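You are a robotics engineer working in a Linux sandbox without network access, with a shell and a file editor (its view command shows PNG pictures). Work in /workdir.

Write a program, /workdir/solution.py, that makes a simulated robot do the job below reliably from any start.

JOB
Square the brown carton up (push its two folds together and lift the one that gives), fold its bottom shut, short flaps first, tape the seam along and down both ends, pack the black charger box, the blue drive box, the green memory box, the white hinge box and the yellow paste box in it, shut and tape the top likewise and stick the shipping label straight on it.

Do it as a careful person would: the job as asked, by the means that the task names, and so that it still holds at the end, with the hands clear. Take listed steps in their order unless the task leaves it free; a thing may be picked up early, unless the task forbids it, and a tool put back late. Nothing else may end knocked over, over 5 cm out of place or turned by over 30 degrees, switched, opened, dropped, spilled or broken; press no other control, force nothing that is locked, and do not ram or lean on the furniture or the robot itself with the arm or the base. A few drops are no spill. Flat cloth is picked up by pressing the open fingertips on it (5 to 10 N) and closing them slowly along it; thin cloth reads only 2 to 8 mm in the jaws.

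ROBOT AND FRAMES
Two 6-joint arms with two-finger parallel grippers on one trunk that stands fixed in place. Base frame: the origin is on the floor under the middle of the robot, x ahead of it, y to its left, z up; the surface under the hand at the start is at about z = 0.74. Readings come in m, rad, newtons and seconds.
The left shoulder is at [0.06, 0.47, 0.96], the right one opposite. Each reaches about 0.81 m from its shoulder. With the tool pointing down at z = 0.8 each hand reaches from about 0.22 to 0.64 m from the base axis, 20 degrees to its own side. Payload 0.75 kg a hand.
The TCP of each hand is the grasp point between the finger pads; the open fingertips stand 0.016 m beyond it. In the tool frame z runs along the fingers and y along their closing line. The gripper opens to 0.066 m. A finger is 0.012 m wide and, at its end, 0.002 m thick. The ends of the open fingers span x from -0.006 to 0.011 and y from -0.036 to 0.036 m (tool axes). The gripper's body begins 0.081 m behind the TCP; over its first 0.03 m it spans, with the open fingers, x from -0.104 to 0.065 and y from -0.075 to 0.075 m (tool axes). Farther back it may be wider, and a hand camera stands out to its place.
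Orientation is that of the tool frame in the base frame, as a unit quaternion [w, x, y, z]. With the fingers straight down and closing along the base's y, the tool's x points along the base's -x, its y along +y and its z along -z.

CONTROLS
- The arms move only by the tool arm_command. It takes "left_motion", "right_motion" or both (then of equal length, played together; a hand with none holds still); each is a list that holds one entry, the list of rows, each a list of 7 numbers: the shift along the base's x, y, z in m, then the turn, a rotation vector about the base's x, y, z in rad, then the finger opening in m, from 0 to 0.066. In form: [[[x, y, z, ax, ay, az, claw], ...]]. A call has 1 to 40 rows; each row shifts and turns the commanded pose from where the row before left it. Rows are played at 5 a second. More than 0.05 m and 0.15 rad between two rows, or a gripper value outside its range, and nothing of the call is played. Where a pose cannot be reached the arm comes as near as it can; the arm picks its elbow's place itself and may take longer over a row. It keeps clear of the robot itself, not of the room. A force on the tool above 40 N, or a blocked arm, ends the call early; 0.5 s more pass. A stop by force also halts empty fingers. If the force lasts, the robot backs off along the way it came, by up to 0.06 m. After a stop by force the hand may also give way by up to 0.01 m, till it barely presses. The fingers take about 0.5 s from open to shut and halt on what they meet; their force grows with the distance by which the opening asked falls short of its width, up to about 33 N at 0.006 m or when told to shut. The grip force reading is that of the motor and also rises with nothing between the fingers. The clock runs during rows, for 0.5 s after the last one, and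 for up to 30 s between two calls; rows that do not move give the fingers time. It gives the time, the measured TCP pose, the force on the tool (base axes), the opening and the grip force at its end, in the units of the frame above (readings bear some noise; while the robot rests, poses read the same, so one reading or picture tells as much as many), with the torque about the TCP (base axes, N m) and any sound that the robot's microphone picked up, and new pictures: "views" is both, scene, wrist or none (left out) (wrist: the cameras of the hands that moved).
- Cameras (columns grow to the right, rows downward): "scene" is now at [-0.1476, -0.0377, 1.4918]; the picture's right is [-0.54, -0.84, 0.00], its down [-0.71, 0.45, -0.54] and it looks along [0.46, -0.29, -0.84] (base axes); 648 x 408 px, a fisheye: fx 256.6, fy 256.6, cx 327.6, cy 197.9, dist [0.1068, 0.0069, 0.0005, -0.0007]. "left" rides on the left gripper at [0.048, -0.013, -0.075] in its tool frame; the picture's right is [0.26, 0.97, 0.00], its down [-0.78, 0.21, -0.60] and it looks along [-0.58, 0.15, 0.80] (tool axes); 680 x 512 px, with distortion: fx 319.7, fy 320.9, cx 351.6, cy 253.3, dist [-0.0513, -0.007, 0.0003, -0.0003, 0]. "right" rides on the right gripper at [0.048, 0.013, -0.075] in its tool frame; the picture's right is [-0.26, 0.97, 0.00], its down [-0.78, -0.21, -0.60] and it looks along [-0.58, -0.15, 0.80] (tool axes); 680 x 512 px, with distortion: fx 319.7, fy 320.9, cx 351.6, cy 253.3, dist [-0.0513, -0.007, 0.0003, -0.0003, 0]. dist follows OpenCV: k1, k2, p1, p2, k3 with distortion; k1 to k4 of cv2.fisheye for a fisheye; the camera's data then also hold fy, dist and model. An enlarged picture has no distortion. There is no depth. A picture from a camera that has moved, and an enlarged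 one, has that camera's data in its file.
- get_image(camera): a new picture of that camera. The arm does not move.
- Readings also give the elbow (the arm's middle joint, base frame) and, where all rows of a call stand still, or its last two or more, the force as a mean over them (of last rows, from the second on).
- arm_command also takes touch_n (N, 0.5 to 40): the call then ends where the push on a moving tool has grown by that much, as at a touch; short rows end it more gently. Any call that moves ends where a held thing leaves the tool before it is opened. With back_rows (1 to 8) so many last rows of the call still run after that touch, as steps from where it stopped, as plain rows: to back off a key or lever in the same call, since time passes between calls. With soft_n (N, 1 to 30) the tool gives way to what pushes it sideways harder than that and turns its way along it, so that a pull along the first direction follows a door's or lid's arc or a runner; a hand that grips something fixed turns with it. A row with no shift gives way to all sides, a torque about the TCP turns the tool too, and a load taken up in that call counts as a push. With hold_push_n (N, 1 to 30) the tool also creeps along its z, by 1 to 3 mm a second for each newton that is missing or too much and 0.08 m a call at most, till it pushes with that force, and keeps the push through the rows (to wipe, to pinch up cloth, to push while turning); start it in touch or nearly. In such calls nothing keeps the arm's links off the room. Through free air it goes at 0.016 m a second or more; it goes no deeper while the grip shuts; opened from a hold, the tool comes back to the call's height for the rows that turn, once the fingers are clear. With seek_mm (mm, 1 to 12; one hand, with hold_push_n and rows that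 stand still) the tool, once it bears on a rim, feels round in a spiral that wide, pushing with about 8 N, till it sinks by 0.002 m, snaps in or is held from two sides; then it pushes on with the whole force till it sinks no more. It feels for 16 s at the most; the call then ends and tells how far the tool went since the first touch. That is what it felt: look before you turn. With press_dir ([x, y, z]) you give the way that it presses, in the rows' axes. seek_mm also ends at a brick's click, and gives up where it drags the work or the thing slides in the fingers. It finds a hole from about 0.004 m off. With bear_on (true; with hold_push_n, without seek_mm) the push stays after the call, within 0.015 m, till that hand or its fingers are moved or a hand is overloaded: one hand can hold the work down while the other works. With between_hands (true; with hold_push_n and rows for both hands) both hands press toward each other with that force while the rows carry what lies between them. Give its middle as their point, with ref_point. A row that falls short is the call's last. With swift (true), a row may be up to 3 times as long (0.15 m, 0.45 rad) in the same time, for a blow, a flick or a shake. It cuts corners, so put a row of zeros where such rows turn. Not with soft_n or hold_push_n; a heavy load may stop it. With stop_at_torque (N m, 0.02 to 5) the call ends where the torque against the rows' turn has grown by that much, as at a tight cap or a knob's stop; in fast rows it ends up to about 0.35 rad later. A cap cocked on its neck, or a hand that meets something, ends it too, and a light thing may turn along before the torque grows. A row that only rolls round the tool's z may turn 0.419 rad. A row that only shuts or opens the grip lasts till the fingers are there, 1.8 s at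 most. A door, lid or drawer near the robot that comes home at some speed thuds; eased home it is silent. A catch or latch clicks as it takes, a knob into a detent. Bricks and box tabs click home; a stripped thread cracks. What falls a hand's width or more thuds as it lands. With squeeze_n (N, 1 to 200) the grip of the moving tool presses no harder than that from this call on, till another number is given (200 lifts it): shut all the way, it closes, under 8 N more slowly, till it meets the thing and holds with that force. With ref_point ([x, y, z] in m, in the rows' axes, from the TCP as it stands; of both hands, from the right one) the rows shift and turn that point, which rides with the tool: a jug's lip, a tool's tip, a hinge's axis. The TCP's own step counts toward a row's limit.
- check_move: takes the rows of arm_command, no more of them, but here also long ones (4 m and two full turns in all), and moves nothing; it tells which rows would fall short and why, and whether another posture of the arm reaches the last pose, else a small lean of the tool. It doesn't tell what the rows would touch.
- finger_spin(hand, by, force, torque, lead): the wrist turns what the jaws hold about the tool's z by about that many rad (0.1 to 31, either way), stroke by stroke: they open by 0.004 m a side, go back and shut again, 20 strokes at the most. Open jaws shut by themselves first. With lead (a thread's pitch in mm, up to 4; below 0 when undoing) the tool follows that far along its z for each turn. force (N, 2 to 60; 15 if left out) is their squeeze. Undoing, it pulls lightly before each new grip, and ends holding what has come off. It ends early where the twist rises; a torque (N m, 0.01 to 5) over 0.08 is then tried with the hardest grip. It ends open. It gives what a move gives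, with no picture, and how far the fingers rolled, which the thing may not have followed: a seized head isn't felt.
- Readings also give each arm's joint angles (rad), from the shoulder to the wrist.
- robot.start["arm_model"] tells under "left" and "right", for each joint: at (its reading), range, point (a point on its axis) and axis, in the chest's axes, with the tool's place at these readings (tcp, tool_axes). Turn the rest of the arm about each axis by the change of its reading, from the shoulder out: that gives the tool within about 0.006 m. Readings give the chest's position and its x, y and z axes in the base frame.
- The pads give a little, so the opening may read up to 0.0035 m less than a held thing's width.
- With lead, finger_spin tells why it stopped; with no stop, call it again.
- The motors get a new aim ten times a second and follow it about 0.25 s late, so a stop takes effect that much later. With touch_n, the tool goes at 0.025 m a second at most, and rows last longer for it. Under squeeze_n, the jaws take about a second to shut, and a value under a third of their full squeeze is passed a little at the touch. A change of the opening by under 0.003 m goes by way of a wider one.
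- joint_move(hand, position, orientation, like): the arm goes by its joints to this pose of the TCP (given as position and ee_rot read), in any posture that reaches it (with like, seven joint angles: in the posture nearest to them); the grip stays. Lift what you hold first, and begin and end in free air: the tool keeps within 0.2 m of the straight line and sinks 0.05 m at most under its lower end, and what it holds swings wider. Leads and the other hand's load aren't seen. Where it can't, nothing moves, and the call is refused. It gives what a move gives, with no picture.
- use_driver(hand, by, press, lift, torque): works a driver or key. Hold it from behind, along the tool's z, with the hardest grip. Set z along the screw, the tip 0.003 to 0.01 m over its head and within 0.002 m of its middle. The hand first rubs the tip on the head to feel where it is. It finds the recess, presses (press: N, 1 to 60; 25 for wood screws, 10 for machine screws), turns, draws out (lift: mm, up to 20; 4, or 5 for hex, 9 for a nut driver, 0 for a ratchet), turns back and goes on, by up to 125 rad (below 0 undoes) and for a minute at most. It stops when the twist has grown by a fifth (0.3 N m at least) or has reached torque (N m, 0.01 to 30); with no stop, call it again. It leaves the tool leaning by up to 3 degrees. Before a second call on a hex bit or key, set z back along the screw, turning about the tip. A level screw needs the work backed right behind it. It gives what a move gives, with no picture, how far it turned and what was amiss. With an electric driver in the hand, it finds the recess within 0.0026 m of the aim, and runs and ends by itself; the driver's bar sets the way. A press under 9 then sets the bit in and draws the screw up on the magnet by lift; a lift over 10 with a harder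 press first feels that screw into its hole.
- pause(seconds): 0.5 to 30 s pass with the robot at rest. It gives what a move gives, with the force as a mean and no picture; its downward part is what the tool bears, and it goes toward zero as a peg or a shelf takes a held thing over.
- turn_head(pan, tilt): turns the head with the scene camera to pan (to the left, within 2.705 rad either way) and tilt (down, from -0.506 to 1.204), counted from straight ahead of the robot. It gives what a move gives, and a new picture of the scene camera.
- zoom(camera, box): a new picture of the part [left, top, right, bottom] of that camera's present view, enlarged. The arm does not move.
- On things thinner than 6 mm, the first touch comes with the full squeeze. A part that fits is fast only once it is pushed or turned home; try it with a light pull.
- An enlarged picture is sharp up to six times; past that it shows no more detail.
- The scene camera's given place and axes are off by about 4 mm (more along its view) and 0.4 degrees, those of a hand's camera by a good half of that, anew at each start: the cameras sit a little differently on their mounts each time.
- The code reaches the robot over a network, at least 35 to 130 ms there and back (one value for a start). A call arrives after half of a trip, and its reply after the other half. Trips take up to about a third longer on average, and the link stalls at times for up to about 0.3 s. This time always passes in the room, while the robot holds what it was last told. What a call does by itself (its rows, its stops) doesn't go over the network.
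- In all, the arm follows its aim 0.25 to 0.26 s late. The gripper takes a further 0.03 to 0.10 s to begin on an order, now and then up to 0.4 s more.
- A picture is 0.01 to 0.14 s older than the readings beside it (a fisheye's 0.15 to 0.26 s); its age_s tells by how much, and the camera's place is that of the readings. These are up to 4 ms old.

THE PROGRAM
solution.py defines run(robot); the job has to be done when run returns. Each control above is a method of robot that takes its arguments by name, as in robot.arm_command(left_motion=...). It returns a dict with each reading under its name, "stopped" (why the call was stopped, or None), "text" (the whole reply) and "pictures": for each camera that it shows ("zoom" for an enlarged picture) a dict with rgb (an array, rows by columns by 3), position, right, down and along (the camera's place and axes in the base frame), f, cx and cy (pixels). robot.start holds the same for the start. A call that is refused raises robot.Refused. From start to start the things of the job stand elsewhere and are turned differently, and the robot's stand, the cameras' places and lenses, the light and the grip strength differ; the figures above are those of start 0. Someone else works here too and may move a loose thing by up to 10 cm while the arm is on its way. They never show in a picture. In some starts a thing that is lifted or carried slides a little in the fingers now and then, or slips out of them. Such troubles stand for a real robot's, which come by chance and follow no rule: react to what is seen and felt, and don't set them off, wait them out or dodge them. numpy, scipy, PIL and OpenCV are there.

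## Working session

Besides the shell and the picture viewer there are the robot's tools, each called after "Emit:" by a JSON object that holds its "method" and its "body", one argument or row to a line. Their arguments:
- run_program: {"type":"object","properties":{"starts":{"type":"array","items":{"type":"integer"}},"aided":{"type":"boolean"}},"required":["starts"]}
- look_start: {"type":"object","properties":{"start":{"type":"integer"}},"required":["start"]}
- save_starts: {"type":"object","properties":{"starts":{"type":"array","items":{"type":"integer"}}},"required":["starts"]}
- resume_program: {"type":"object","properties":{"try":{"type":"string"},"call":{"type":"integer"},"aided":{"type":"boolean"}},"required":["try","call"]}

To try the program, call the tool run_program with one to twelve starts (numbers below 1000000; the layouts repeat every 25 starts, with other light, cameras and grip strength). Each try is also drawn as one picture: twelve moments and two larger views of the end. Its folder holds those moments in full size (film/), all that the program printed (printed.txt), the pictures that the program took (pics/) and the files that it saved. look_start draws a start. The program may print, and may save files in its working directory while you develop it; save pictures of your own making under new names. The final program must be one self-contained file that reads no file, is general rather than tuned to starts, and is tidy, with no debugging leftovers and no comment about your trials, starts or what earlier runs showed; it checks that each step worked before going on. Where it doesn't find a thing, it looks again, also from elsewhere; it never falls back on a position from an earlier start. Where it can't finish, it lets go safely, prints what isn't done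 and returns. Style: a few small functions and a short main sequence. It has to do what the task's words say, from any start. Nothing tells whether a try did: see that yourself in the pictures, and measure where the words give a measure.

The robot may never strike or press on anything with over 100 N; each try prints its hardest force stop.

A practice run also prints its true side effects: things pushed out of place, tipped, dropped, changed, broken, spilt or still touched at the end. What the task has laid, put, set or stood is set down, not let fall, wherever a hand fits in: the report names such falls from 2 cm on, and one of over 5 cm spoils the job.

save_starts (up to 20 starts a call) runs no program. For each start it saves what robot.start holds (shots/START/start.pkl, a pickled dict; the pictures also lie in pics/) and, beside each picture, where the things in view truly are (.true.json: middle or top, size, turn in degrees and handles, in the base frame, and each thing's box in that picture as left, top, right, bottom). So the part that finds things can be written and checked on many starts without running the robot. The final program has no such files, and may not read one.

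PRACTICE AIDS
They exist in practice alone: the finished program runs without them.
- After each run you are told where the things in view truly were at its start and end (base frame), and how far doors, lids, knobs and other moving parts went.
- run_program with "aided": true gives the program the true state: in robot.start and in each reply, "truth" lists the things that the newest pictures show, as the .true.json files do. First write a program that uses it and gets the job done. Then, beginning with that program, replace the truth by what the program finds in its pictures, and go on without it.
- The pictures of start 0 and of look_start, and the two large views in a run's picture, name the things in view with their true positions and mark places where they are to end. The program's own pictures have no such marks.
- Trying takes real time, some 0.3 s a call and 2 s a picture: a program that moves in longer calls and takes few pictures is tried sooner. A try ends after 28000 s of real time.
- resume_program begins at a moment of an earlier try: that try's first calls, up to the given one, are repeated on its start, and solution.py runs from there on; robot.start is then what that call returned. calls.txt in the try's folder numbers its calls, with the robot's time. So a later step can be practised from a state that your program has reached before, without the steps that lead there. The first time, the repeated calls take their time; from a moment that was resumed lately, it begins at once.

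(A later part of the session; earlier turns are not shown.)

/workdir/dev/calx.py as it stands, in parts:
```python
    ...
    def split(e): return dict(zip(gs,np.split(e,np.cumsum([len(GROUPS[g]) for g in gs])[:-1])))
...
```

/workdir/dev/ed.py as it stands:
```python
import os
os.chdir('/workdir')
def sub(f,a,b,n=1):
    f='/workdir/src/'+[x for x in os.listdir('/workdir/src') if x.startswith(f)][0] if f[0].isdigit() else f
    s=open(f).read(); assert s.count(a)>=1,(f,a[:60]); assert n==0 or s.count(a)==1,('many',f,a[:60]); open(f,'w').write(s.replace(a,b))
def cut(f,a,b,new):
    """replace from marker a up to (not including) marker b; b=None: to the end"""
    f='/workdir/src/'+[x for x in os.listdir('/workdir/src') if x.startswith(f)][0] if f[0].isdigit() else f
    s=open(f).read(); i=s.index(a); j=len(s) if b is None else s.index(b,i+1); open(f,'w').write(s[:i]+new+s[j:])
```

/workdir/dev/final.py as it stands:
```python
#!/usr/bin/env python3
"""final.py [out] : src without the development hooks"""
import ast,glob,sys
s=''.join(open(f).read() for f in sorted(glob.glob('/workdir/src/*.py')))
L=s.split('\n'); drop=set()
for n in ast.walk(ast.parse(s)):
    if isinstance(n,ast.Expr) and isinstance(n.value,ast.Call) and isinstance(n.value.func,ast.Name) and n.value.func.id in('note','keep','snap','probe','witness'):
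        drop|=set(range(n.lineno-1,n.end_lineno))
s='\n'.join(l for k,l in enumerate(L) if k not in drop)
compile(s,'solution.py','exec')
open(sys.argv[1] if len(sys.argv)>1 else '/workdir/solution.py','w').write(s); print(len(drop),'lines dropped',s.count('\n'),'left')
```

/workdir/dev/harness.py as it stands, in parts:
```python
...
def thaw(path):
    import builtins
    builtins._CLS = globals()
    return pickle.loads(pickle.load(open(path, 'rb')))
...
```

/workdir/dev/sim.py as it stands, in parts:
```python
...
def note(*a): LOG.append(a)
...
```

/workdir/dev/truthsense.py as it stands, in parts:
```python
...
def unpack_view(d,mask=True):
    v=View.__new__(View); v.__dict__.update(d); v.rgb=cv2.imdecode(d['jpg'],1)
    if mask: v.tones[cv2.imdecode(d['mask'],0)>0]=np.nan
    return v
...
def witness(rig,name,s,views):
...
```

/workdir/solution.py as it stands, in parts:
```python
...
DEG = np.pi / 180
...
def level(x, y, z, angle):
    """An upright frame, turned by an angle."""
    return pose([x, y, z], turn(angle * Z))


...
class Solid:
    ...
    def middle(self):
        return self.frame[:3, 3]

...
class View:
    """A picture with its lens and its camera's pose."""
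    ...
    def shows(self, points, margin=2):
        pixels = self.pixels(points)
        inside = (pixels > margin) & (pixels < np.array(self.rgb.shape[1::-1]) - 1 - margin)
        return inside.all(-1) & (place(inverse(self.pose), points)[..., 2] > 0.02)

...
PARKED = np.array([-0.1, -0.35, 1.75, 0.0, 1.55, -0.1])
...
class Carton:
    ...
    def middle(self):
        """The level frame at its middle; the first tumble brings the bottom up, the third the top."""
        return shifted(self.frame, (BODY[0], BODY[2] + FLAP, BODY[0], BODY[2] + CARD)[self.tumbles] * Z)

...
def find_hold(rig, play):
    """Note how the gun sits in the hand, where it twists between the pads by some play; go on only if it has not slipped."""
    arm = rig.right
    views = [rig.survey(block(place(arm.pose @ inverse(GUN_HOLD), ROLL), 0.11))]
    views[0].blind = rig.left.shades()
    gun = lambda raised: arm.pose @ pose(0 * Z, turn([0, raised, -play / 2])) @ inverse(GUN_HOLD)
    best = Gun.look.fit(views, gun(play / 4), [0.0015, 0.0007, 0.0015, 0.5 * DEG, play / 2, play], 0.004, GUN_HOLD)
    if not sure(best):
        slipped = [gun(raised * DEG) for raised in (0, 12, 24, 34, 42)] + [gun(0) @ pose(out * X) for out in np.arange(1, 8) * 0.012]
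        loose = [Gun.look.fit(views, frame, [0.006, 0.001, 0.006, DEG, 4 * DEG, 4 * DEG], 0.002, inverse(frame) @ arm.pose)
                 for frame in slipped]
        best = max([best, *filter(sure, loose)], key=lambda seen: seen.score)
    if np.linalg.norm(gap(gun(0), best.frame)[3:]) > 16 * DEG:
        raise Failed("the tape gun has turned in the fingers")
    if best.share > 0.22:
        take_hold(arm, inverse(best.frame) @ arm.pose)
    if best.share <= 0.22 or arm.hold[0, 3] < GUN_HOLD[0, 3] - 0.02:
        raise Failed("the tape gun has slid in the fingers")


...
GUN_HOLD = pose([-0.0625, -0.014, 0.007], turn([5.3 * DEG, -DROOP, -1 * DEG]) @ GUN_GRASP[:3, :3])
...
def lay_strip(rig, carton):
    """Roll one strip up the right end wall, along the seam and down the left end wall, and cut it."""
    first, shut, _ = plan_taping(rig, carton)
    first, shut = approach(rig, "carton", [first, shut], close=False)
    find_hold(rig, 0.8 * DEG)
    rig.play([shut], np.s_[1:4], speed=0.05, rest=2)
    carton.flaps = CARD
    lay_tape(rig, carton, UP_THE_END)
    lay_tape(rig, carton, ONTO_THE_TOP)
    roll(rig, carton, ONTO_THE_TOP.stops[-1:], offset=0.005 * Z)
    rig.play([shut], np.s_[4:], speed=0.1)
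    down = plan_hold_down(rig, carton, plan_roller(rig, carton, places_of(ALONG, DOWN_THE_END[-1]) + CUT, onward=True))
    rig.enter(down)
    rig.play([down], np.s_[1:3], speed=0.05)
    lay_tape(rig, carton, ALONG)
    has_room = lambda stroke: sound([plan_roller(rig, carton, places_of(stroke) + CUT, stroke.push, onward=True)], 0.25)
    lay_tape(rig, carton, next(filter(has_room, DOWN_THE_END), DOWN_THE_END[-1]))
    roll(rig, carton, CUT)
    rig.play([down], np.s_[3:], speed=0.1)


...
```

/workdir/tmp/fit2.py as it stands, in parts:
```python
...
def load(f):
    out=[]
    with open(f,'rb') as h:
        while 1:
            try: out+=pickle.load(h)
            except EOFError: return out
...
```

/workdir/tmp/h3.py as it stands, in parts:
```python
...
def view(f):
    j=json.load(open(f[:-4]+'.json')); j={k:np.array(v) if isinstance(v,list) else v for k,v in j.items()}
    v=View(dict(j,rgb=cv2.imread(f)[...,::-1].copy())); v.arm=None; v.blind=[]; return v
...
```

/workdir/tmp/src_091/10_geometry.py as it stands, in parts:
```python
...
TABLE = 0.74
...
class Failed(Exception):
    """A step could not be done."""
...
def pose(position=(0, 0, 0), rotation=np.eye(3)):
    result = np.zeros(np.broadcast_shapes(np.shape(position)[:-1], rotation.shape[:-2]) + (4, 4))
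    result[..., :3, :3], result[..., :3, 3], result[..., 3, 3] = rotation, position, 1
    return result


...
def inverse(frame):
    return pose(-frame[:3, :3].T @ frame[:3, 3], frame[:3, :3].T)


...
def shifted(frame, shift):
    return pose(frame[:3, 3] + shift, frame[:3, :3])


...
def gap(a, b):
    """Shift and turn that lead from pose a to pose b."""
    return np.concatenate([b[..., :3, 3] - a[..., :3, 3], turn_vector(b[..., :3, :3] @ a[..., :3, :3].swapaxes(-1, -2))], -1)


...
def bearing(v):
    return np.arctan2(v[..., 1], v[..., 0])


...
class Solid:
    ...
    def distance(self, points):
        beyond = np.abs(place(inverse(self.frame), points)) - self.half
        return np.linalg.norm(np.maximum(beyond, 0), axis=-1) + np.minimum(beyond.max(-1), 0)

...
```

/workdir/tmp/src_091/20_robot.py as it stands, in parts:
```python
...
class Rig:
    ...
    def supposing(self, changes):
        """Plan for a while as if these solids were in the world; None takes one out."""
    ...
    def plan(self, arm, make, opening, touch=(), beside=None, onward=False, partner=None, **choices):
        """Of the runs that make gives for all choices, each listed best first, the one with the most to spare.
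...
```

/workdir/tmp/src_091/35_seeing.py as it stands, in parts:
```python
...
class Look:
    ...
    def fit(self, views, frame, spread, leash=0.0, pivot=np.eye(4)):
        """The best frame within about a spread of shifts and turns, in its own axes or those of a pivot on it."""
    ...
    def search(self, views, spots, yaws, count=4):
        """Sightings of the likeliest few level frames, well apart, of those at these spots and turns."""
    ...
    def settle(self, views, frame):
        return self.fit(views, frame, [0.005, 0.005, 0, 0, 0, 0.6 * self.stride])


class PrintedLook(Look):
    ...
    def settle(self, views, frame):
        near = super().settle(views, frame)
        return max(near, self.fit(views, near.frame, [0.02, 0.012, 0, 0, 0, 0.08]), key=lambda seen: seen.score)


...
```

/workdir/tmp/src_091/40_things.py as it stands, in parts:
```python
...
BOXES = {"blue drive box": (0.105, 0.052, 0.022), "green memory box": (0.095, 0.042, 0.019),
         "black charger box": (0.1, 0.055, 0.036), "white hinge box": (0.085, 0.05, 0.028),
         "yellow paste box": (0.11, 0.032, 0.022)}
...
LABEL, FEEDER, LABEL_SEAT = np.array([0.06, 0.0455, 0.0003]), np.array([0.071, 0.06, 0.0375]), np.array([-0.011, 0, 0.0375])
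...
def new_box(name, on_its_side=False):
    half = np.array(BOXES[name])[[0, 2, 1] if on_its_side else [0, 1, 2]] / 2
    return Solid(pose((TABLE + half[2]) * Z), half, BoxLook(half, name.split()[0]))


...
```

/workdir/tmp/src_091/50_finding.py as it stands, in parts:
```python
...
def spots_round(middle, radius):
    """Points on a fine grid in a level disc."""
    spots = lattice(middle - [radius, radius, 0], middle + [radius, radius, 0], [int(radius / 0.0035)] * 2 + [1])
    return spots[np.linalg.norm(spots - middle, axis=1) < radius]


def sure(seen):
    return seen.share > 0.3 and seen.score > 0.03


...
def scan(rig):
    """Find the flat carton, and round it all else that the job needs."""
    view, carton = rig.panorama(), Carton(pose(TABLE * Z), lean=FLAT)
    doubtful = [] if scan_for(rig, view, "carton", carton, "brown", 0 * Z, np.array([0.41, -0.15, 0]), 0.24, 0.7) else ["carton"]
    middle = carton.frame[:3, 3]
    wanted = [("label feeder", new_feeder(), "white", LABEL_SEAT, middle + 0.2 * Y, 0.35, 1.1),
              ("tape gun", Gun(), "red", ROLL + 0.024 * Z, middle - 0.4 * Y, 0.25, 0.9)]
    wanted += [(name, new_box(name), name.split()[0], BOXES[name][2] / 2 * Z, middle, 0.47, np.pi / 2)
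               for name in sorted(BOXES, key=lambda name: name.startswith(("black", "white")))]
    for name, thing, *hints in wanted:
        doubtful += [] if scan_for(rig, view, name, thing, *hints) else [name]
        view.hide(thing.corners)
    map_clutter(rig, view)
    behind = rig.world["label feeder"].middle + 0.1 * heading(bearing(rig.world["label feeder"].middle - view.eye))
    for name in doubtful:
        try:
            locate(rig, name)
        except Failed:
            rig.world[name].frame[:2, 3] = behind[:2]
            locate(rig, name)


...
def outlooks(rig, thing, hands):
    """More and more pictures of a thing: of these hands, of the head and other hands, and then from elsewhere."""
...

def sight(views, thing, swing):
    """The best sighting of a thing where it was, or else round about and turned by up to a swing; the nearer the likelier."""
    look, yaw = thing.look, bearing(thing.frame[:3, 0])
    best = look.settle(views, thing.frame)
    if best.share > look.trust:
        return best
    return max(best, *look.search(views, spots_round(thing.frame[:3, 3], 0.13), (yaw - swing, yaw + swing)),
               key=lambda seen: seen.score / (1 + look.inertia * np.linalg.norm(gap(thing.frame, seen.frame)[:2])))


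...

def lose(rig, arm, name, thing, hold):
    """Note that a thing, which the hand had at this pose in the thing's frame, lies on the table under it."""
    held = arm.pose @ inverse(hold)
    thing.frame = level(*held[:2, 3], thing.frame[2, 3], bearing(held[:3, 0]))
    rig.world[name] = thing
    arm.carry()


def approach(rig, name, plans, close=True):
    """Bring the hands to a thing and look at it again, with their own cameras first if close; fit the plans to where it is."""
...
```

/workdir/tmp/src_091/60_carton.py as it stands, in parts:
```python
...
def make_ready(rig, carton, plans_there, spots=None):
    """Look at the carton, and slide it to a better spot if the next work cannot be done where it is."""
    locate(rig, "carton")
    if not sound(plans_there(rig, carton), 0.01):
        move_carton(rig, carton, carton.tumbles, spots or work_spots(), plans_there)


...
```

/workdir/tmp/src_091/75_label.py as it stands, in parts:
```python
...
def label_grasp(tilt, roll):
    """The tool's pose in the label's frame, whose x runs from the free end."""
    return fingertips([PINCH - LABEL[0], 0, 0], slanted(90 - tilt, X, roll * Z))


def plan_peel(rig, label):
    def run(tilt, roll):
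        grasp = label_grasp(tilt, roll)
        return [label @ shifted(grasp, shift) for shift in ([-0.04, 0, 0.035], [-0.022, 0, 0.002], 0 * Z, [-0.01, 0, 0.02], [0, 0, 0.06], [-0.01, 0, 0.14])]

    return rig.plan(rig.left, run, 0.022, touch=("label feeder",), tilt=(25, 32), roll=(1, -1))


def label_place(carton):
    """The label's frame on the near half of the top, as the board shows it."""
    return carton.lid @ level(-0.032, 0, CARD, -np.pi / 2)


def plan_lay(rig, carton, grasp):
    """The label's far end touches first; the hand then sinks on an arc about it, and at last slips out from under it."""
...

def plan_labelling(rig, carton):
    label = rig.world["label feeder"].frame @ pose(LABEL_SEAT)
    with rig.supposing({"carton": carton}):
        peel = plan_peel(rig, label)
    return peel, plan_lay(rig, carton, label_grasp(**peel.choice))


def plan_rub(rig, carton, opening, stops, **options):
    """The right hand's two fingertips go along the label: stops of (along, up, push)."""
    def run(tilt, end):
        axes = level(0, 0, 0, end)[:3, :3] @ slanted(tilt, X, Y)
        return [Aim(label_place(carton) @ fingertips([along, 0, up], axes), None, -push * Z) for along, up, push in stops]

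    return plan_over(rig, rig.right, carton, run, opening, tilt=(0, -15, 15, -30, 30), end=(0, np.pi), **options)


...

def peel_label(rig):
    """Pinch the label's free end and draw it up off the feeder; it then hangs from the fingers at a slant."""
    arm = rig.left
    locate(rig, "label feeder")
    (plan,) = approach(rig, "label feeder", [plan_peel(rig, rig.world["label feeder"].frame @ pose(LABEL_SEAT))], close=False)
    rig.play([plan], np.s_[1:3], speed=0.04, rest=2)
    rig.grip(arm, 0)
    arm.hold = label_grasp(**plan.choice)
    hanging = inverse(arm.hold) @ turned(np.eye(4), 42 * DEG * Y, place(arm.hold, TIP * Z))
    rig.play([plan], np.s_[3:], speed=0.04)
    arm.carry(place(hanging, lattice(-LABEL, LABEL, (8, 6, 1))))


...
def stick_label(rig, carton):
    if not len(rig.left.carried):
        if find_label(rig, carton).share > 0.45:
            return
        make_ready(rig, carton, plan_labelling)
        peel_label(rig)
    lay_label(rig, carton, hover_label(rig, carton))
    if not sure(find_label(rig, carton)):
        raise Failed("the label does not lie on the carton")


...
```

View /workdir/tmp/a.png

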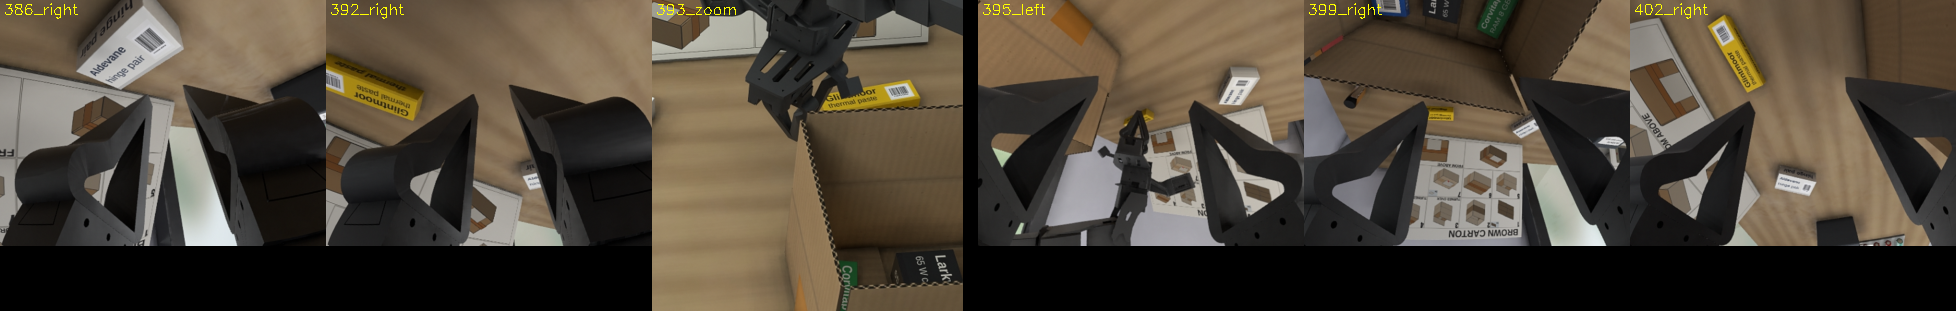

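```bash
cd /workdir && grep -n "sight(\|sight_box(" src/*.py; python3 - <<'E'
import sys; sys.path.insert(0,'dev')
from ed import *
cut('50','def sight(views','def lose(','''def sight(rig, views, thing, swing):
    """The best sighting of a thing where it was, or else round about, off the boards, and turned by up to a swing."""
    look, yaw = thing.look, bearing(thing.frame[:3, 0])
    best = look.settle(views, thing.frame)
    spots = spots_round(thing.frame[:3, 3], 0.13)
    spots = spots[rig.world["clutter"].distance(spots * [1, 1, 0] + (TABLE + 0.06) * Z) > 0.024]
    if best.share > look.trust or not len(spots):
        return best
    return max(best, *look.search(views, spots, (yaw - swing, yaw + swing)),
               key=lambda seen: seen.score / (1 + look.inertia * np.linalg.norm(gap(thing.frame, seen.frame)[:2])))


def sight_box(rig, views, name):
    """The best sighting of a box; its shape is changed if it has tipped on to its side or back."""
    box = rig.world[name]
    best, tipped = sight(rig, views, box, np.pi / 2), new_box(name, on_its_side=box.half[2] < box.half[1])
    tipped.frame = shifted(best.frame if sure(best) else box.frame, (tipped.half[2] - box.half[2]) * Z)
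    other = tipped.look.fit(views, tipped.frame, [0.008, 0.012, 0, 0, 0, 0.15]) if sure(best) else sight(rig, views, tipped, np.pi / 2)
    if other.share > 0.42 and other.score > max(0.1, 1.17 * best.score):
        box.half, box.look, best = tipped.half, tipped.look, other
        note("tipped", name, box.half)
    return best


def locate(rig, name, hands=()):
    """Look for a thing, note where it is, and give the change of its frame."""
    thing = rig.world[name]
    for views in outlooks(rig, thing, hands):
        best = sight_box(rig, views, name) if name in BOXES else sight(rig, views, thing, np.pi if name == "tape gun" else 0.6)
        witness(rig, name, best, views)
        as_expected = best.share > 0.45 and np.linalg.norm(gap(thing.frame, best.frame)[:2]) < 0.012
        if sure(best) and (as_expected or not all(view.arm for view in views)):
            change, thing.frame = best.frame @ inverse(thing.frame), best.frame
            return change
    raise Failed(f"the {name} is not to be seen")


def locate_among_others(rig, name):
    """Look for a box, and note the new place of any other that plainly shows to have been moved."""
    locate(rig, name)
    for box in (rig.world[other] for other in BOXES if other in rig.world and other != name):
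        best = sight(rig, next(outlooks(rig, box, ())), box, np.pi / 2)
        note("other", best[:2], gap(box.frame, best.frame))
        if best.share > 0.45 and best.score > 0.1 and np.linalg.norm(gap(box.frame, best.frame)[:2]) > 0.012:
            box.frame = best.frame


''')
sub('65','''    locate(rig, name)
    box = rig.world[name]
    low''','''    locate_among_others(rig, name)
    box = rig.world[name]
    low''')
sub('65','''        locate(rig, name)
        take_step''','''        locate_among_others(rig, name)
        take_step''')
cut('75','def plan_peel','def label_place','''def plan_peel(rig, label, tilt, roll):
    def run(tilt, roll):
        shifts = ([-0.04, 0, 0.035], [-0.022, 0, 0.002], 0 * Z, [-0.01, 0, 0.02], [0, 0, 0.06], [-0.01, 0, 0.14])
        return [label @ shifted(label_grasp(tilt, roll), shift) for shift in shifts]

    return rig.plan(rig.left, run, 0.022, touch=("label feeder",), tilt=(tilt,), roll=(roll,))


''')
cut('75','def plan_labelling','def plan_rub','''def plan_labelling(rig, carton):
    """Plans to peel the label and to lay it, with the best grip of those that serve for both."""
    label = rig.world["label feeder"].frame @ pose(LABEL_SEAT)
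    with rig.supposing({"carton": carton}):
        ways = [(plan_peel(rig, label, tilt, roll), plan_lay(rig, carton, label_grasp(tilt, roll)))
                for tilt in (25, 32) for roll in (1, -1)]
    return max(ways, key=lambda plans: (min(0.12, plans[0].score, plans[1].score), plans[0].score - plans[0].choice["tilt"] / 150))


''')
sub('75','def peel_label(rig):','def peel_label(rig, carton):')
sub('75','''    locate(rig, "label feeder")
    (plan,) = approach(rig, "label feeder", [plan_peel(rig, rig.world["label feeder"].frame @ pose(LABEL_SEAT))], close=False)''','''    (plan,) = approach(rig, "label feeder", plan_labelling(rig, carton)[:1], close=False)''')
sub('75','''        make_ready(rig, carton, plan_labelling)
        peel_label(rig)''','''        locate(rig, "label feeder")
        make_ready(rig, carton, plan_labelling)
        peel_label(rig, carton)''')
sub('90','tries=4','tries=5')
E
grep -n "sight(\|sight_box(\|plan_peel\|plan_labelling" src/*.py | cut -c1-150; grep -h "plan plan_peel" runs/07[478]_*/log.txt | awk '{print $6,$7,$8,$9}' | sort | uniq -c
cat > tmp/w9.py <<'E'
import glob,cv2,numpy as np,sys,os,json
rows=[]
for s in sys.argv[2:]:
    for f in sorted(glob.glob(f'/workdir/runs/{sys.argv[1]}_start{s}/pics/*zoom.png'))[20:]:
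        im=cv2.imread(f); H,W=im.shape[:2]; h=cv2.cvtColor(im[int(.42*H):int(.58*H),int(.42*W):int(.58*W)],cv2.COLOR_BGR2HSV); g=cv2.cvtColor(im,cv2.COLOR_BGR2HSV)
        j=json.load(open(f[:-4]+'.json'))
        if ((h[...,1]>150)&((h[...,0]<20)|(h[...,0]>170))).mean()>.3 and (g[...,2]<80).mean()>.04:
            im=cv2.resize(im,(158,158),interpolation=cv2.INTER_AREA); cv2.drawMarker(im,(79,79),(0,255,0),0,8); cv2.putText(im,s+' '+os.path.basename(f)[:3],(3,14),0,.45,(0,255,255),1); rows.append(im)
    while len(rows)%12: rows.append(0*rows[0])
cv2.imwrite('/workdir/tmp/a.png',np.vstack([np.hstack(rows[k:k+12]) for k in range(0,len(rows),12)]))
E
python3 tmp/w9.py 091 164 166 159
```

```text
src/50_finding.py:130:def sight(views, thing, swing):
src/50_finding.py:140:def sight_box(views, name, box):
src/50_finding.py:142:    best, tipped = sight(views, box, np.pi / 2), new_box(name, on_its_side=box.half[2] < box.half[1])
src/50_finding.py:144:    other = tipped.look.fit(views, tipped.frame, [0.008, 0.012, 0, 0, 0, 0.15]) if sure(best) else sight(views, tipped, np.pi / 2)
src/50_finding.py:155:        best = sight_box(views, name, thing) if name in BOXES else sight(views, thing, np.pi if name == "tape gun" else 0.6)
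src/50_finding.py:189:        sightings = [(sight(views, carton, 0.6), carton) for carton in (expected, former)]
src/50_finding.py:204:        return sight(views, shape, 0.3), lean
src/50_finding.py:130:def sight(rig, views, thing, swing):
src/50_finding.py:142:def sight_box(rig, views, name):
src/50_finding.py:145:    best, tipped = sight(rig, views, box, np.pi / 2), new_box(name, on_its_side=box.half[2] < box.half[1])
src/50_finding.py:147:    other = tipped.look.fit(views, tipped.frame, [0.008, 0.012, 0, 0, 0, 0.15]) if sure(best) else sight(rig, views, tipped, np.
src/50_finding.py:158:        best = sight_box(rig, views, name) if name in BOXES else sight(rig, views, thing, np.pi if name == "tape gun" else 0.6)
src/50_finding.py:171:        best = sight(rig, next(outlooks(rig, box, ())), box, np.pi / 2)
src/50_finding.py:202:        sightings = [(sight(views, carton, 0.6), carton) for carton in (expected, former)]
src/50_finding.py:217:        return sight(views, shape, 0.3), lean
src/75_label.py:13:def plan_peel(rig, label, tilt, roll):
src/75_label.py:38:def plan_labelling(rig, carton):
src/75_label.py:42:        ways = [(plan_peel(rig, label, tilt, roll), plan_lay(rig, carton, label_grasp(tilt, roll)))
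src/75_label.py:68:    (plan,) = approach(rig, "label feeder", plan_labelling(rig, carton)[:1], close=False)
src/75_label.py:112:        make_ready(rig, carton, plan_labelling)
      3 {'tilt': 25, 'roll': -1}
     50 {'tilt': 25, 'roll': 1}
      7 {'tilt': 32, 'roll': -1}
     12 {'tilt': 32, 'roll': 1}
```

View /workdir/tmp/a.png

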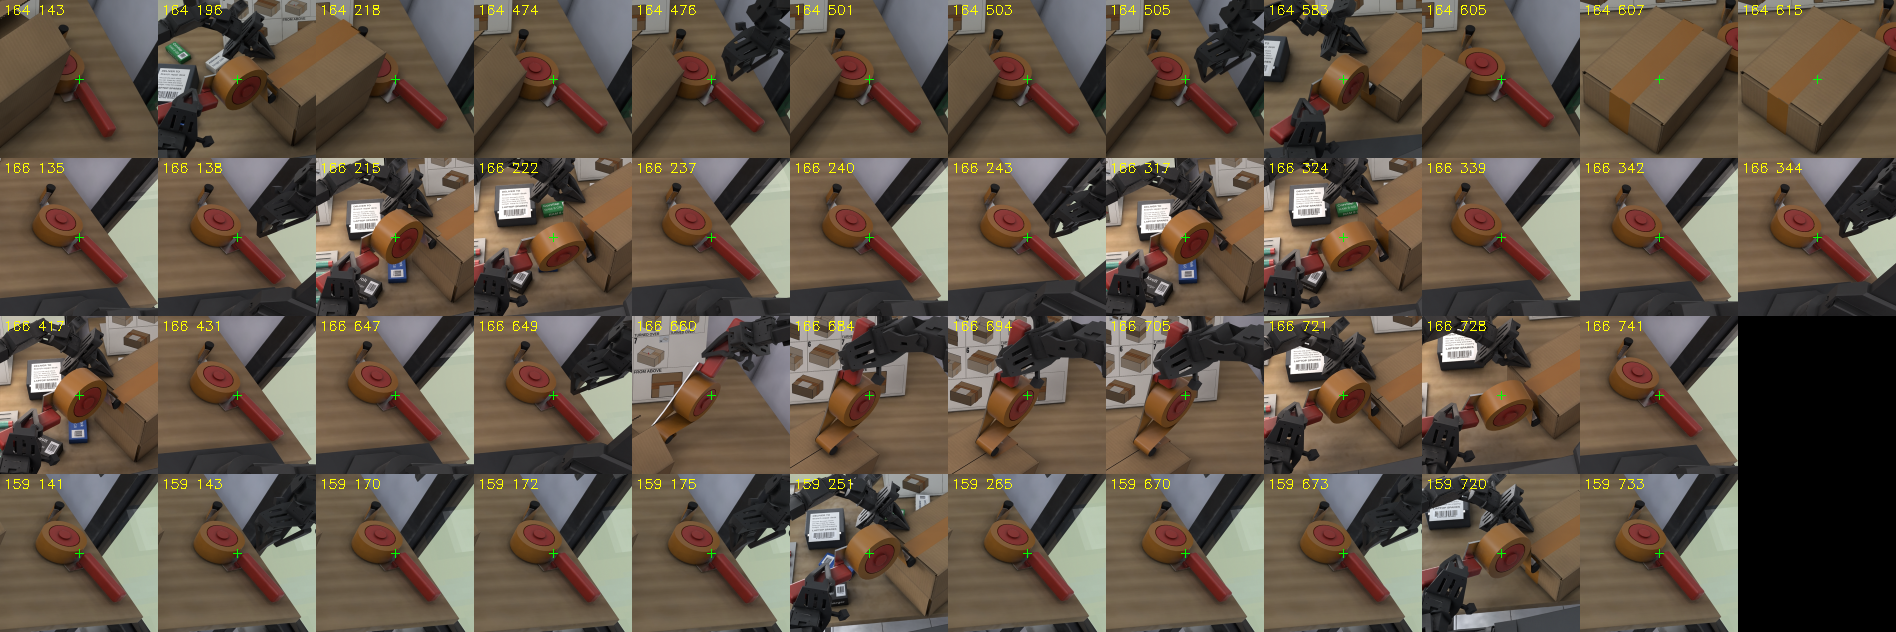

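```bash
cd /workdir && python3 - <<'E'
import sys; sys.path.insert(0,'dev')
from ed import *
sub('50','(sight(views, carton','(sight(rig, views, carton')
sub('50','return sight(views, shape','return sight(rig, views, shape')
sub('50','by some play; go on only if it has not slipped."""','by some play, and tell whether that was seen."""')
sub('50','''    if best.share <= 0.22 or arm.hold[0, 3] < GUN_HOLD[0, 3] - 0.02:
        raise Failed("the tape gun has slid in the fingers")''','''    if arm.hold[0, 3] < GUN_HOLD[0, 3] - 0.02:
        raise Failed("the tape gun has slid in the fingers")
    return best.share > 0.22''')
sub('70','''    find_hold(rig, 0.8 * DEG)
''','''    if not find_hold(rig, 0.8 * DEG):
        raise Failed("the tape gun does not sit in the fingers as it should")
''')
E
cat > tmp/h6.py <<'E'
import sys,json,time,io; sys.path.insert(0,'/workdir/dev')
from data import *
def cks(d): return sorted(glob.glob(d+'/ck_*.pkl'),key=lambda f:int(f.split('_')[-1][:-4]))
def quiet(f,*a):
    with contextlib.redirect_stdout(io.StringIO()): return f(*a)
if sys.argv[1]=='a':
  for d in sorted(glob.glob('/workdir/runs/07[478]_*')):
    c=cks(d); rig=thaw(c[0]); s=d[-12:]+' free %.3f'%min(float(rig.world['clutter'].distance((rig.world[n].frame[:3,3]*[1,1,0]+(TABLE+.06)*Z)[None])[0]) for n in [*BOXES,'tape gun','label feeder','carton'])
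    if len(c)>18:
        rig=thaw(c[18]); a,b=quiet(plan_labelling,rig,rig.world['carton']); old=[l for l in open(d+'/log.txt') if 'plan plan_peel' in l]
        s+=' %s %.2f %.2f old %s'%(list(a.choice.values()),a.score,b.score,old and old[-1].split('left')[1].strip())
    print(s)
else:
    rig=thaw(cks('/workdir/runs/077_start119')[12]); print(rig.step,[n for n in BOXES if n in rig.world]); rig.spurned=[]
    for a in rig.arms: a.plan=a.joints=np.array(PARKED,float)
    rig.world['white hinge box'].frame=level(.642,-.005,.754,147*DEG); t=time.time()
    st=quiet(next_step,rig,rig.world['carton'],'white hinge box'); print(st and (st[0][0].arm.name,st[0][0].score,st[1] and st[1].middle),time.time()-t)
E
python3 tmp/h6.py a > tmp/o1.txt 2>&1 & sleep 3; python3 tmp/h6.py b; wait; cat tmp/o1.txt; cp tmp/solution_091.py solution.py; head -30 tmp/d1.py
```

```text
12 ['white hinge box', 'yellow paste box']
('left', 0.30364367971054956, array([ 0.533, -0.103,  0.754])) 0.40073680877685547
Traceback (most recent call last):
  File "/workdir/tmp/h6.py", line 10, in <module>
    rig=thaw(c[18]); a,b=quiet(plan_labelling,rig,rig.world['carton']); old=[l for l in open(d+'/log.txt') if 'plan plan_peel' in l]
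                         ~~~~~^^^^^^^^^^^^^^^^^^^^^^^^^^^^^^^^^^^^^^^^
  File "/workdir/tmp/h6.py", line 5, in quiet
    with contextlib.redirect_stdout(io.StringIO()): return f(*a)
                                                           ~^^^^
  File "core", line 2415, in plan_labelling
  File "core", line 2392, in plan_peel
  File "core", line 602, in plan
AttributeError: 'Rig' object has no attribute 'spurned'. Did you mean: 'spurn'?
import sys; sys.path.insert(0,'/workdir/dev')
import sim
from sim import *
def load(i,k):
    rig=layout(i); rig.world=thaw(f'/workdir/tmp/dry/w{i}_{k}.pkl'); return rig
def picture(rig,label='',S=330):
    g=lattice([.15,-.8,.755],[.85,.65,.755],(int(.7*S),int(1.45*S),1)); im=np.full((int(.7*S),int(1.45*S),3),235,np.uint8)
    C={'carton':(170,120,70),'blue':(40,60,220),'green':(30,160,50),'black':(0,0,0),'white':(255,255,255),'yellow':(230,210,0),'tape':(220,30,30),'label':(120,120,120),'clutter':(190,190,210),'wall':(150,200,220),'trunk':(90,90,90)}
    for n,s in rig.world.items():
        if n.split()[0] in C: im[(s.distance(g)<=0.001).reshape(im.shape[:2])]=C[n.split()[0]]
    for a in rig.arms: im[(np.abs(reach(a,g)-.6)<.002).reshape(im.shape[:2])]=(200,0,200)
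    im[(np.abs(inside_zone(rig,g))<.002).reshape(im.shape[:2])]=(0,150,150)
    im=im[::-1,::-1].copy(); cv2.putText(im,label,(3,14),0,.5,(0,0,0),1); return im
def tally():
    c=collections.Counter((a[1].split('.')[0].replace('plan_',''),a[2][0],a[5].split('@')[0]) for a in LOG if a[0]=='plan' and a[3]<.15); LOG.clear(); return c.most_common(7)
def sheet(ims,cols=2):
    ims=ims+[0*ims[0]]*(-len(ims)%cols); cv2.imwrite('/workdir/tmp/a.png',np.vstack([np.hstack(ims[k:k+cols]) for k in range(0,len(ims),cols)])[...,::-1])
if __name__=='__main__':
    sheet([picture(load(*map(int,a.split('_'))),a) for a in sys.argv[1:]])
```

```bash
cd /workdir && sed -i "s/rig=thaw(c\[18\]);/rig=thaw(c[18]); rig.spurned=[];/" tmp/h6.py; cat > tmp/h7.py <<'E'
import sys,json,time,io; sys.path.insert(0,'/workdir/dev')
from data import *
G=locate.__globals__; G['locate']=lambda *a:0; L=[]; G['note']=lambda *a:L.append(a)
def cks(d): return sorted(glob.glob(d+'/ck_*.pkl'),key=lambda f:int(f.split('_')[-1][:-4]))
def view(f,rig):
    j=json.load(open(f[:-4]+'.json')); j={k:np.array(v) if isinstance(v,list) else v for k,v in j.items()}
    v=View(dict(j,rgb=cv2.imread(f)[...,::-1].copy())); v.arm=None; v.blind=[]; return v
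t0=time.time(); res=[]
for d in sorted(glob.glob('/workdir/runs/078_*')):
    c=cks(d)
    for k in (7,9,11,12):
        rig=thaw(c[k]); n=int(c[k].split('_')[-1][:-4])
        for a in rig.arms: a.plan=a.joints=np.array(PARKED,float); a.faces=lambda p:False
        vs=[v for f in sorted(glob.glob(d+'/*_see*.pkl')) if n<int(f.split('/')[-1][:3])<=n+4 for v in thaw(f)['views'] if not v['arm']]
        for name in [b for b in BOXES if b in rig.world]:
            box=rig.world[name]; ok=[v for v in vs if unpack_view(v,False).shows(box.middle[None]).all()]
            if not ok: continue
            rig.survey=lambda p:unpack_view(ok[0],False); true=box.frame.copy(); W=rig.world
            for off in (0*Z,np.array([-.05,-.04,0])):
                box.frame=shifted(true,off); rig.world={a:b for a,b in W.items() if a==name or a not in BOXES}; L.clear()
                locate_among_others(rig,'x'); e=np.linalg.norm(gap(true,box.frame)[:2])
                res.append((bool(off.any()),'ok' if e<.012 else 'kept' if abs(e-np.linalg.norm(off))<1e-6 else 'WRONG'))
                if res[-1][1]!='ok': print(d[-3:],k,name[:6],res[-1],np.round(L[-1][1],2),round(e,3),flush=True)
            box.frame=true; rig.world=W
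    if time.time()-t0>70: break
print(collections.Counter(res))
E
python3 tmp/h6.py a > tmp/o1.txt 2>&1 & sleep 2; python3 tmp/h7.py 2>&1 | tail -40; wait; cat tmp/o1.txt; cp tmp/solution_091.py solution.py
```

```text
Traceback (most recent call last):
  File "/workdir/tmp/h7.py", line 21, in <module>
    locate_among_others(rig,'x'); e=np.linalg.norm(gap(true,box.frame)[:2])
    ^^^^^^^^^^^^^^^^^^^
NameError: name 'locate_among_others' is not defined
/074_start75 free 0.095 [25, 1] 0.93 0.25 old 0.9268 {'tilt': 25, 'roll': 1}
/074_start76 free 0.059 [32, -1] 0.76 0.28 old 0.7508 {'tilt': 32, 'roll': -1}
/074_start77 free 0.079 [25, 1] 0.93 0.19 old 0.9317 {'tilt': 25, 'roll': 1}
/074_start79 free 0.072
/074_start80 free 0.082 [25, 1] 0.95 0.16 old 0.9516 {'tilt': 25, 'roll': 1}
/074_start82 free 0.106
/074_start83 free 0.094
/074_start84 free 0.073 [25, 1] 0.94 0.24 old 0.9389 {'tilt': 25, 'roll': 1}
/074_start89 free 0.076 [25, 1] 0.93 0.34 old 0.9257 {'tilt': 25, 'roll': 1}
/074_start90 free 0.089
/074_start97 free 0.120 [25, 1] 0.93 0.19 old 0.9341 {'tilt': 25, 'roll': 1}
/074_start99 free 0.082 [25, 1] 0.94 0.25 old 0.9409 {'tilt': 25, 'roll': 1}
077_start103 free 0.087 [25, 1] 0.94 0.32 old 0.9396 {'tilt': 25, 'roll': 1}
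077_start110 free 0.102 [32, -1] 0.75 0.29 old 0.8026 {'tilt': 32, 'roll': -1}
077_start112 free 0.067
077_start117 free 0.070 [25, 1] 0.94 0.23 old 0.9384 {'tilt': 25, 'roll': 1}
077_start118 free 0.079 [25, 1] 0.93 0.13 old 0.9322 {'tilt': 25, 'roll': 1}
077_start119 free 0.083 [25, 1] 0.92 0.08 old 0.9244 {'tilt': 25, 'roll': 1}
077_start120 free 0.088 [32, 1] 0.88 0.27 old 0.8249 {'tilt': 32, 'roll': 1}
/077_start75 free 0.095
/077_start79 free 0.072 [25, 1] 0.93 0.19 old 0.9329 {'tilt': 25, 'roll': 1}
/077_start82 free 0.106 [25, 1] 0.92 0.12 old 0.9209 {'tilt': 25, 'roll': 1}
/077_start83 free 0.094 [25, -1] 0.85 -2.93 old 0.9035 {'tilt': 25, 'roll': 1}
/077_start90 free 0.089 [25, -1] 0.87 0.37 old 0.8668 {'tilt': 25, 'roll': -1}
078_start101 free 0.057 [32, -1] 0.62 0.12 old 0.6285 {'tilt': 32, 'roll': -1}
078_start105 free 0.081 [25, 1] 0.95 0.22 old 0.9514 {'tilt': 25, 'roll': 1}
078_start106 free 0.091 [25, 1] 0.94 0.13 old 0.9358 {'tilt': 25, 'roll': 1}
078_start113 free 0.079 [25, 1] 0.92 0.09 old 0.9221 {'tilt': 25, 'roll': 1}
078_start114 free 0.078 [25, 1] 0.93 0.92 old 0.926 {'tilt': 25, 'roll': 1}
078_start122 free 0.119 [25, 1] 0.93 0.14 old 0.9252 {'tilt': 25, 'roll': 1}
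078_start123 free 0.119 [25, 1] 0.95 0.21 old 0.9454 {'tilt': 25, 'roll': 1}
078_start124 free 0.084 [25, 1] 0.94 0.25 old 0.941 {'tilt': 25, 'roll': 1}
078_start125 free 0.094 [25, 1] 0.93 0.16 old 0.9268 {'tilt': 25, 'roll': 1}
078_start133 free 0.094 [32, -1] 0.83 -0.18 old 0.9148 {'tilt': 25, 'roll': 1}
078_start137 free 0.065 [25, 1] 0.92 0.17 old 0.9246 {'tilt': 25, 'roll': 1}
078_start145 free 0.087 [32, 1] 0.88 0.13 old 0.8801 {'tilt': 32, 'roll': 1}
```

```bash
cd /workdir && grep -n "def locate_among_others" src/*.py; grep -n "locate_among_others" src/*.py; cat tmp/h7.py; cp solution.py tmp/solution_before.py; cmp solution.py tmp/solution_091.py
```

```text
src/50_finding.py:167:def locate_among_others(rig, name):
src/50_finding.py:167:def locate_among_others(rig, name):
src/65_pack.py:122:    locate_among_others(rig, name)
src/65_pack.py:302:        locate_among_others(rig, name)
import sys,json,time,io; sys.path.insert(0,'/workdir/dev')
from data import *
G=locate.__globals__; G['locate']=lambda *a:0; L=[]; G['note']=lambda *a:L.append(a)
def cks(d): return sorted(glob.glob(d+'/ck_*.pkl'),key=lambda f:int(f.split('_')[-1][:-4]))
def view(f,rig):
    j=json.load(open(f[:-4]+'.json')); j={k:np.array(v) if isinstance(v,list) else v for k,v in j.items()}
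    v=View(dict(j,rgb=cv2.imread(f)[...,::-1].copy())); v.arm=None; v.blind=[]; return v
t0=time.time(); res=[]
for d in sorted(glob.glob('/workdir/runs/078_*')):
    c=cks(d)
    for k in (7,9,11,12):
        rig=thaw(c[k]); n=int(c[k].split('_')[-1][:-4])
        for a in rig.arms: a.plan=a.joints=np.array(PARKED,float); a.faces=lambda p:False
        vs=[v for f in sorted(glob.glob(d+'/*_see*.pkl')) if n<int(f.split('/')[-1][:3])<=n+4 for v in thaw(f)['views'] if not v['arm']]
        for name in [b for b in BOXES if b in rig.world]:
            box=rig.world[name]; ok=[v for v in vs if unpack_view(v,False).shows(box.middle[None]).all()]
            if not ok: continue
            rig.survey=lambda p:unpack_view(ok[0],False); true=box.frame.copy(); W=rig.world
            for off in (0*Z,np.array([-.05,-.04,0])):
                box.frame=shifted(true,off); rig.world={a:b for a,b in W.items() if a==name or a not in BOXES}; L.clear()
                locate_among_others(rig,'x'); e=np.linalg.norm(gap(true,box.frame)[:2])
                res.append((bool(off.any()),'ok' if e<.012 else 'kept' if abs(e-np.linalg.norm(off))<1e-6 else 'WRONG'))
                if res[-1][1]!='ok': print(d[-3:],k,name[:6],res[-1],np.round(L[-1][1],2),round(e,3),flush=True)
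            box.frame=true; rig.world=W
    if time.time()-t0>70: break
print(collections.Counter(res))
```

```bash
cd /workdir && sed -n 160,200p src/50_finding.py; timeout 110 python3 tmp/h7.py 2>&1 | tail -30; python3 dev/final.py && python3 dev/lint.py solution.py | grep -v "unused local"; grep -c locate_among_others solution.py
```

```text
        as_expected = best.share > 0.45 and np.linalg.norm(gap(thing.frame, best.frame)[:2]) < 0.012
        if sure(best) and (as_expected or not all(view.arm for view in views)):
            change, thing.frame = best.frame @ inverse(thing.frame), best.frame
            return change
    raise Failed(f"the {name} is not to be seen")


def locate_among_others(rig, name):
    """Look for a box, and note the new place of any other that plainly shows to have been moved."""
    locate(rig, name)
    for box in (rig.world[other] for other in BOXES if other in rig.world and other != name):
        best = sight(rig, next(outlooks(rig, box, ())), box, np.pi / 2)
        note("other", best[:2], gap(box.frame, best.frame))
        if best.share > 0.45 and best.score > 0.1 and np.linalg.norm(gap(box.frame, best.frame)[:2]) > 0.012:
            box.frame = best.frame


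def lose(rig, arm, name, thing, hold):
    """Note that a thing, which the hand had at this pose in the thing's frame, lies on the table under it."""
    held = arm.pose @ inverse(hold)
    thing.frame = level(*held[:2, 3], thing.frame[2, 3], bearing(held[:3, 0]))
    rig.world[name] = thing
    arm.carry()


def approach(rig, name, plans, close=True):
    """Bring the hands to a thing and look at it again, with their own cameras first if close; fit the plans to where it is."""
    corners = rig.world[name].corners
    rig.enter(*plans)
    change = locate(rig, name, [plan.arm for plan in plans] * close)
    if np.linalg.norm(place(change, corners) - corners, axis=1).max() > 0.015:
        raise Failed(f"the {name} is no longer where it was")
    return [displaced(plan, change) for plan in plans]


def find_carton(rig, expected, former):
    """The carton where it is, shaped as expected or else as before."""
    views = [screened(rig, rig.survey(np.vstack([expected.corners, former.corners])), expected)]
    seen = expected.look.settle(views, expected.frame)
    rig.world["carton"] = expected
    witness(rig, "carton", seen, views)
Traceback (most recent call last):
  File "/workdir/tmp/h7.py", line 21, in <module>
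    locate_among_others(rig,'x'); e=np.linalg.norm(gap(true,box.frame)[:2])
    ^^^^^^^^^^^^^^^^^^^
NameError: name 'locate_among_others' is not defined
25 lines dropped 2576 left
unused ['run']
3
```

```bash
cd /workdir && cp solution.py tmp/solution_092.py; head -20 dev/data.py; ls -la dev/core* ; cat dev/build.py | head -40
```

```text
"""dataset access: from data import *"""
import sys; sys.path.insert(0,'/workdir/dev')
from dv import *
STARTS=[i for i in range(25) if i!=19]
def dataset(i):
    d=glob.glob(f'/workdir/runs/06[78]_start{i}')[0]
    rig=thaw(d+'/ck_47.pkl'); cal=thaw(glob.glob(d+'/*_calibration.pkl')[0]); sur=thaw(d+'/047_survey.pkl')
    rig.left.errors,rig.right.errors,rig.head_errors=np.split(pickle.load(open('/workdir/dev/newerr.pkl','rb'))[i],[22,44])
    for v in cal+sur:
        if v.arm:
            v.arm=rig.left if v.arm.side>0 else rig.right; v.pose=v.arm.camera_pose(v,v.arm.errors)
        else: v.pose=v.told@pose(rig.head_errors[:3],turn(rig.head_errors[3:]))
    T={**layout_truth(i),**json.load(open(d+'/truth.json'))}
    return rig,cal,sur,T
def virtual(views,pts,size=648):
    """a synthetic scene zoom from tiles that share one eye"""
    eye=views[0].eye; r=unit(np.array(pts)-eye); al=unit(r.mean(0)); right=unit(np.cross(al,Z)); down=np.cross(al,right)
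    q=np.c_[r@right,r@down]/(r@al)[:,None]; f=size/2/np.abs(q).max()
    v=View(dict(rgb=np.zeros((size,size,3),np.uint8),f=f,cx=size/2-.5,cy=size/2-.5,right=right,down=down,along=al,position=eye))
    P=eye+v.rays(np.stack(np.meshgrid(np.arange(size),np.arange(size)),-1).astype(float))
-rw-r--r-- 1 agent agent 127354 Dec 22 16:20 dev/core.py
#!/usr/bin/env python3
"""build.py [exp.py] : concatenates src (+ harness + experiment) into solution.py"""
import sys,glob
s=''.join(open(f).read() for f in sorted(glob.glob('/workdir/src/*.py')))
open('/workdir/dev/core.py','w').write(s)
if len(sys.argv)>1:
    s+='\n\n'+open('/workdir/dev/harness.py').read()+'\n'+open('/workdir/dev/truthsense.py').read()+'\n\n'+open(sys.argv[1]).read()
compile(s,'solution.py','exec')
open('/workdir/solution.py','w').write(s)
```

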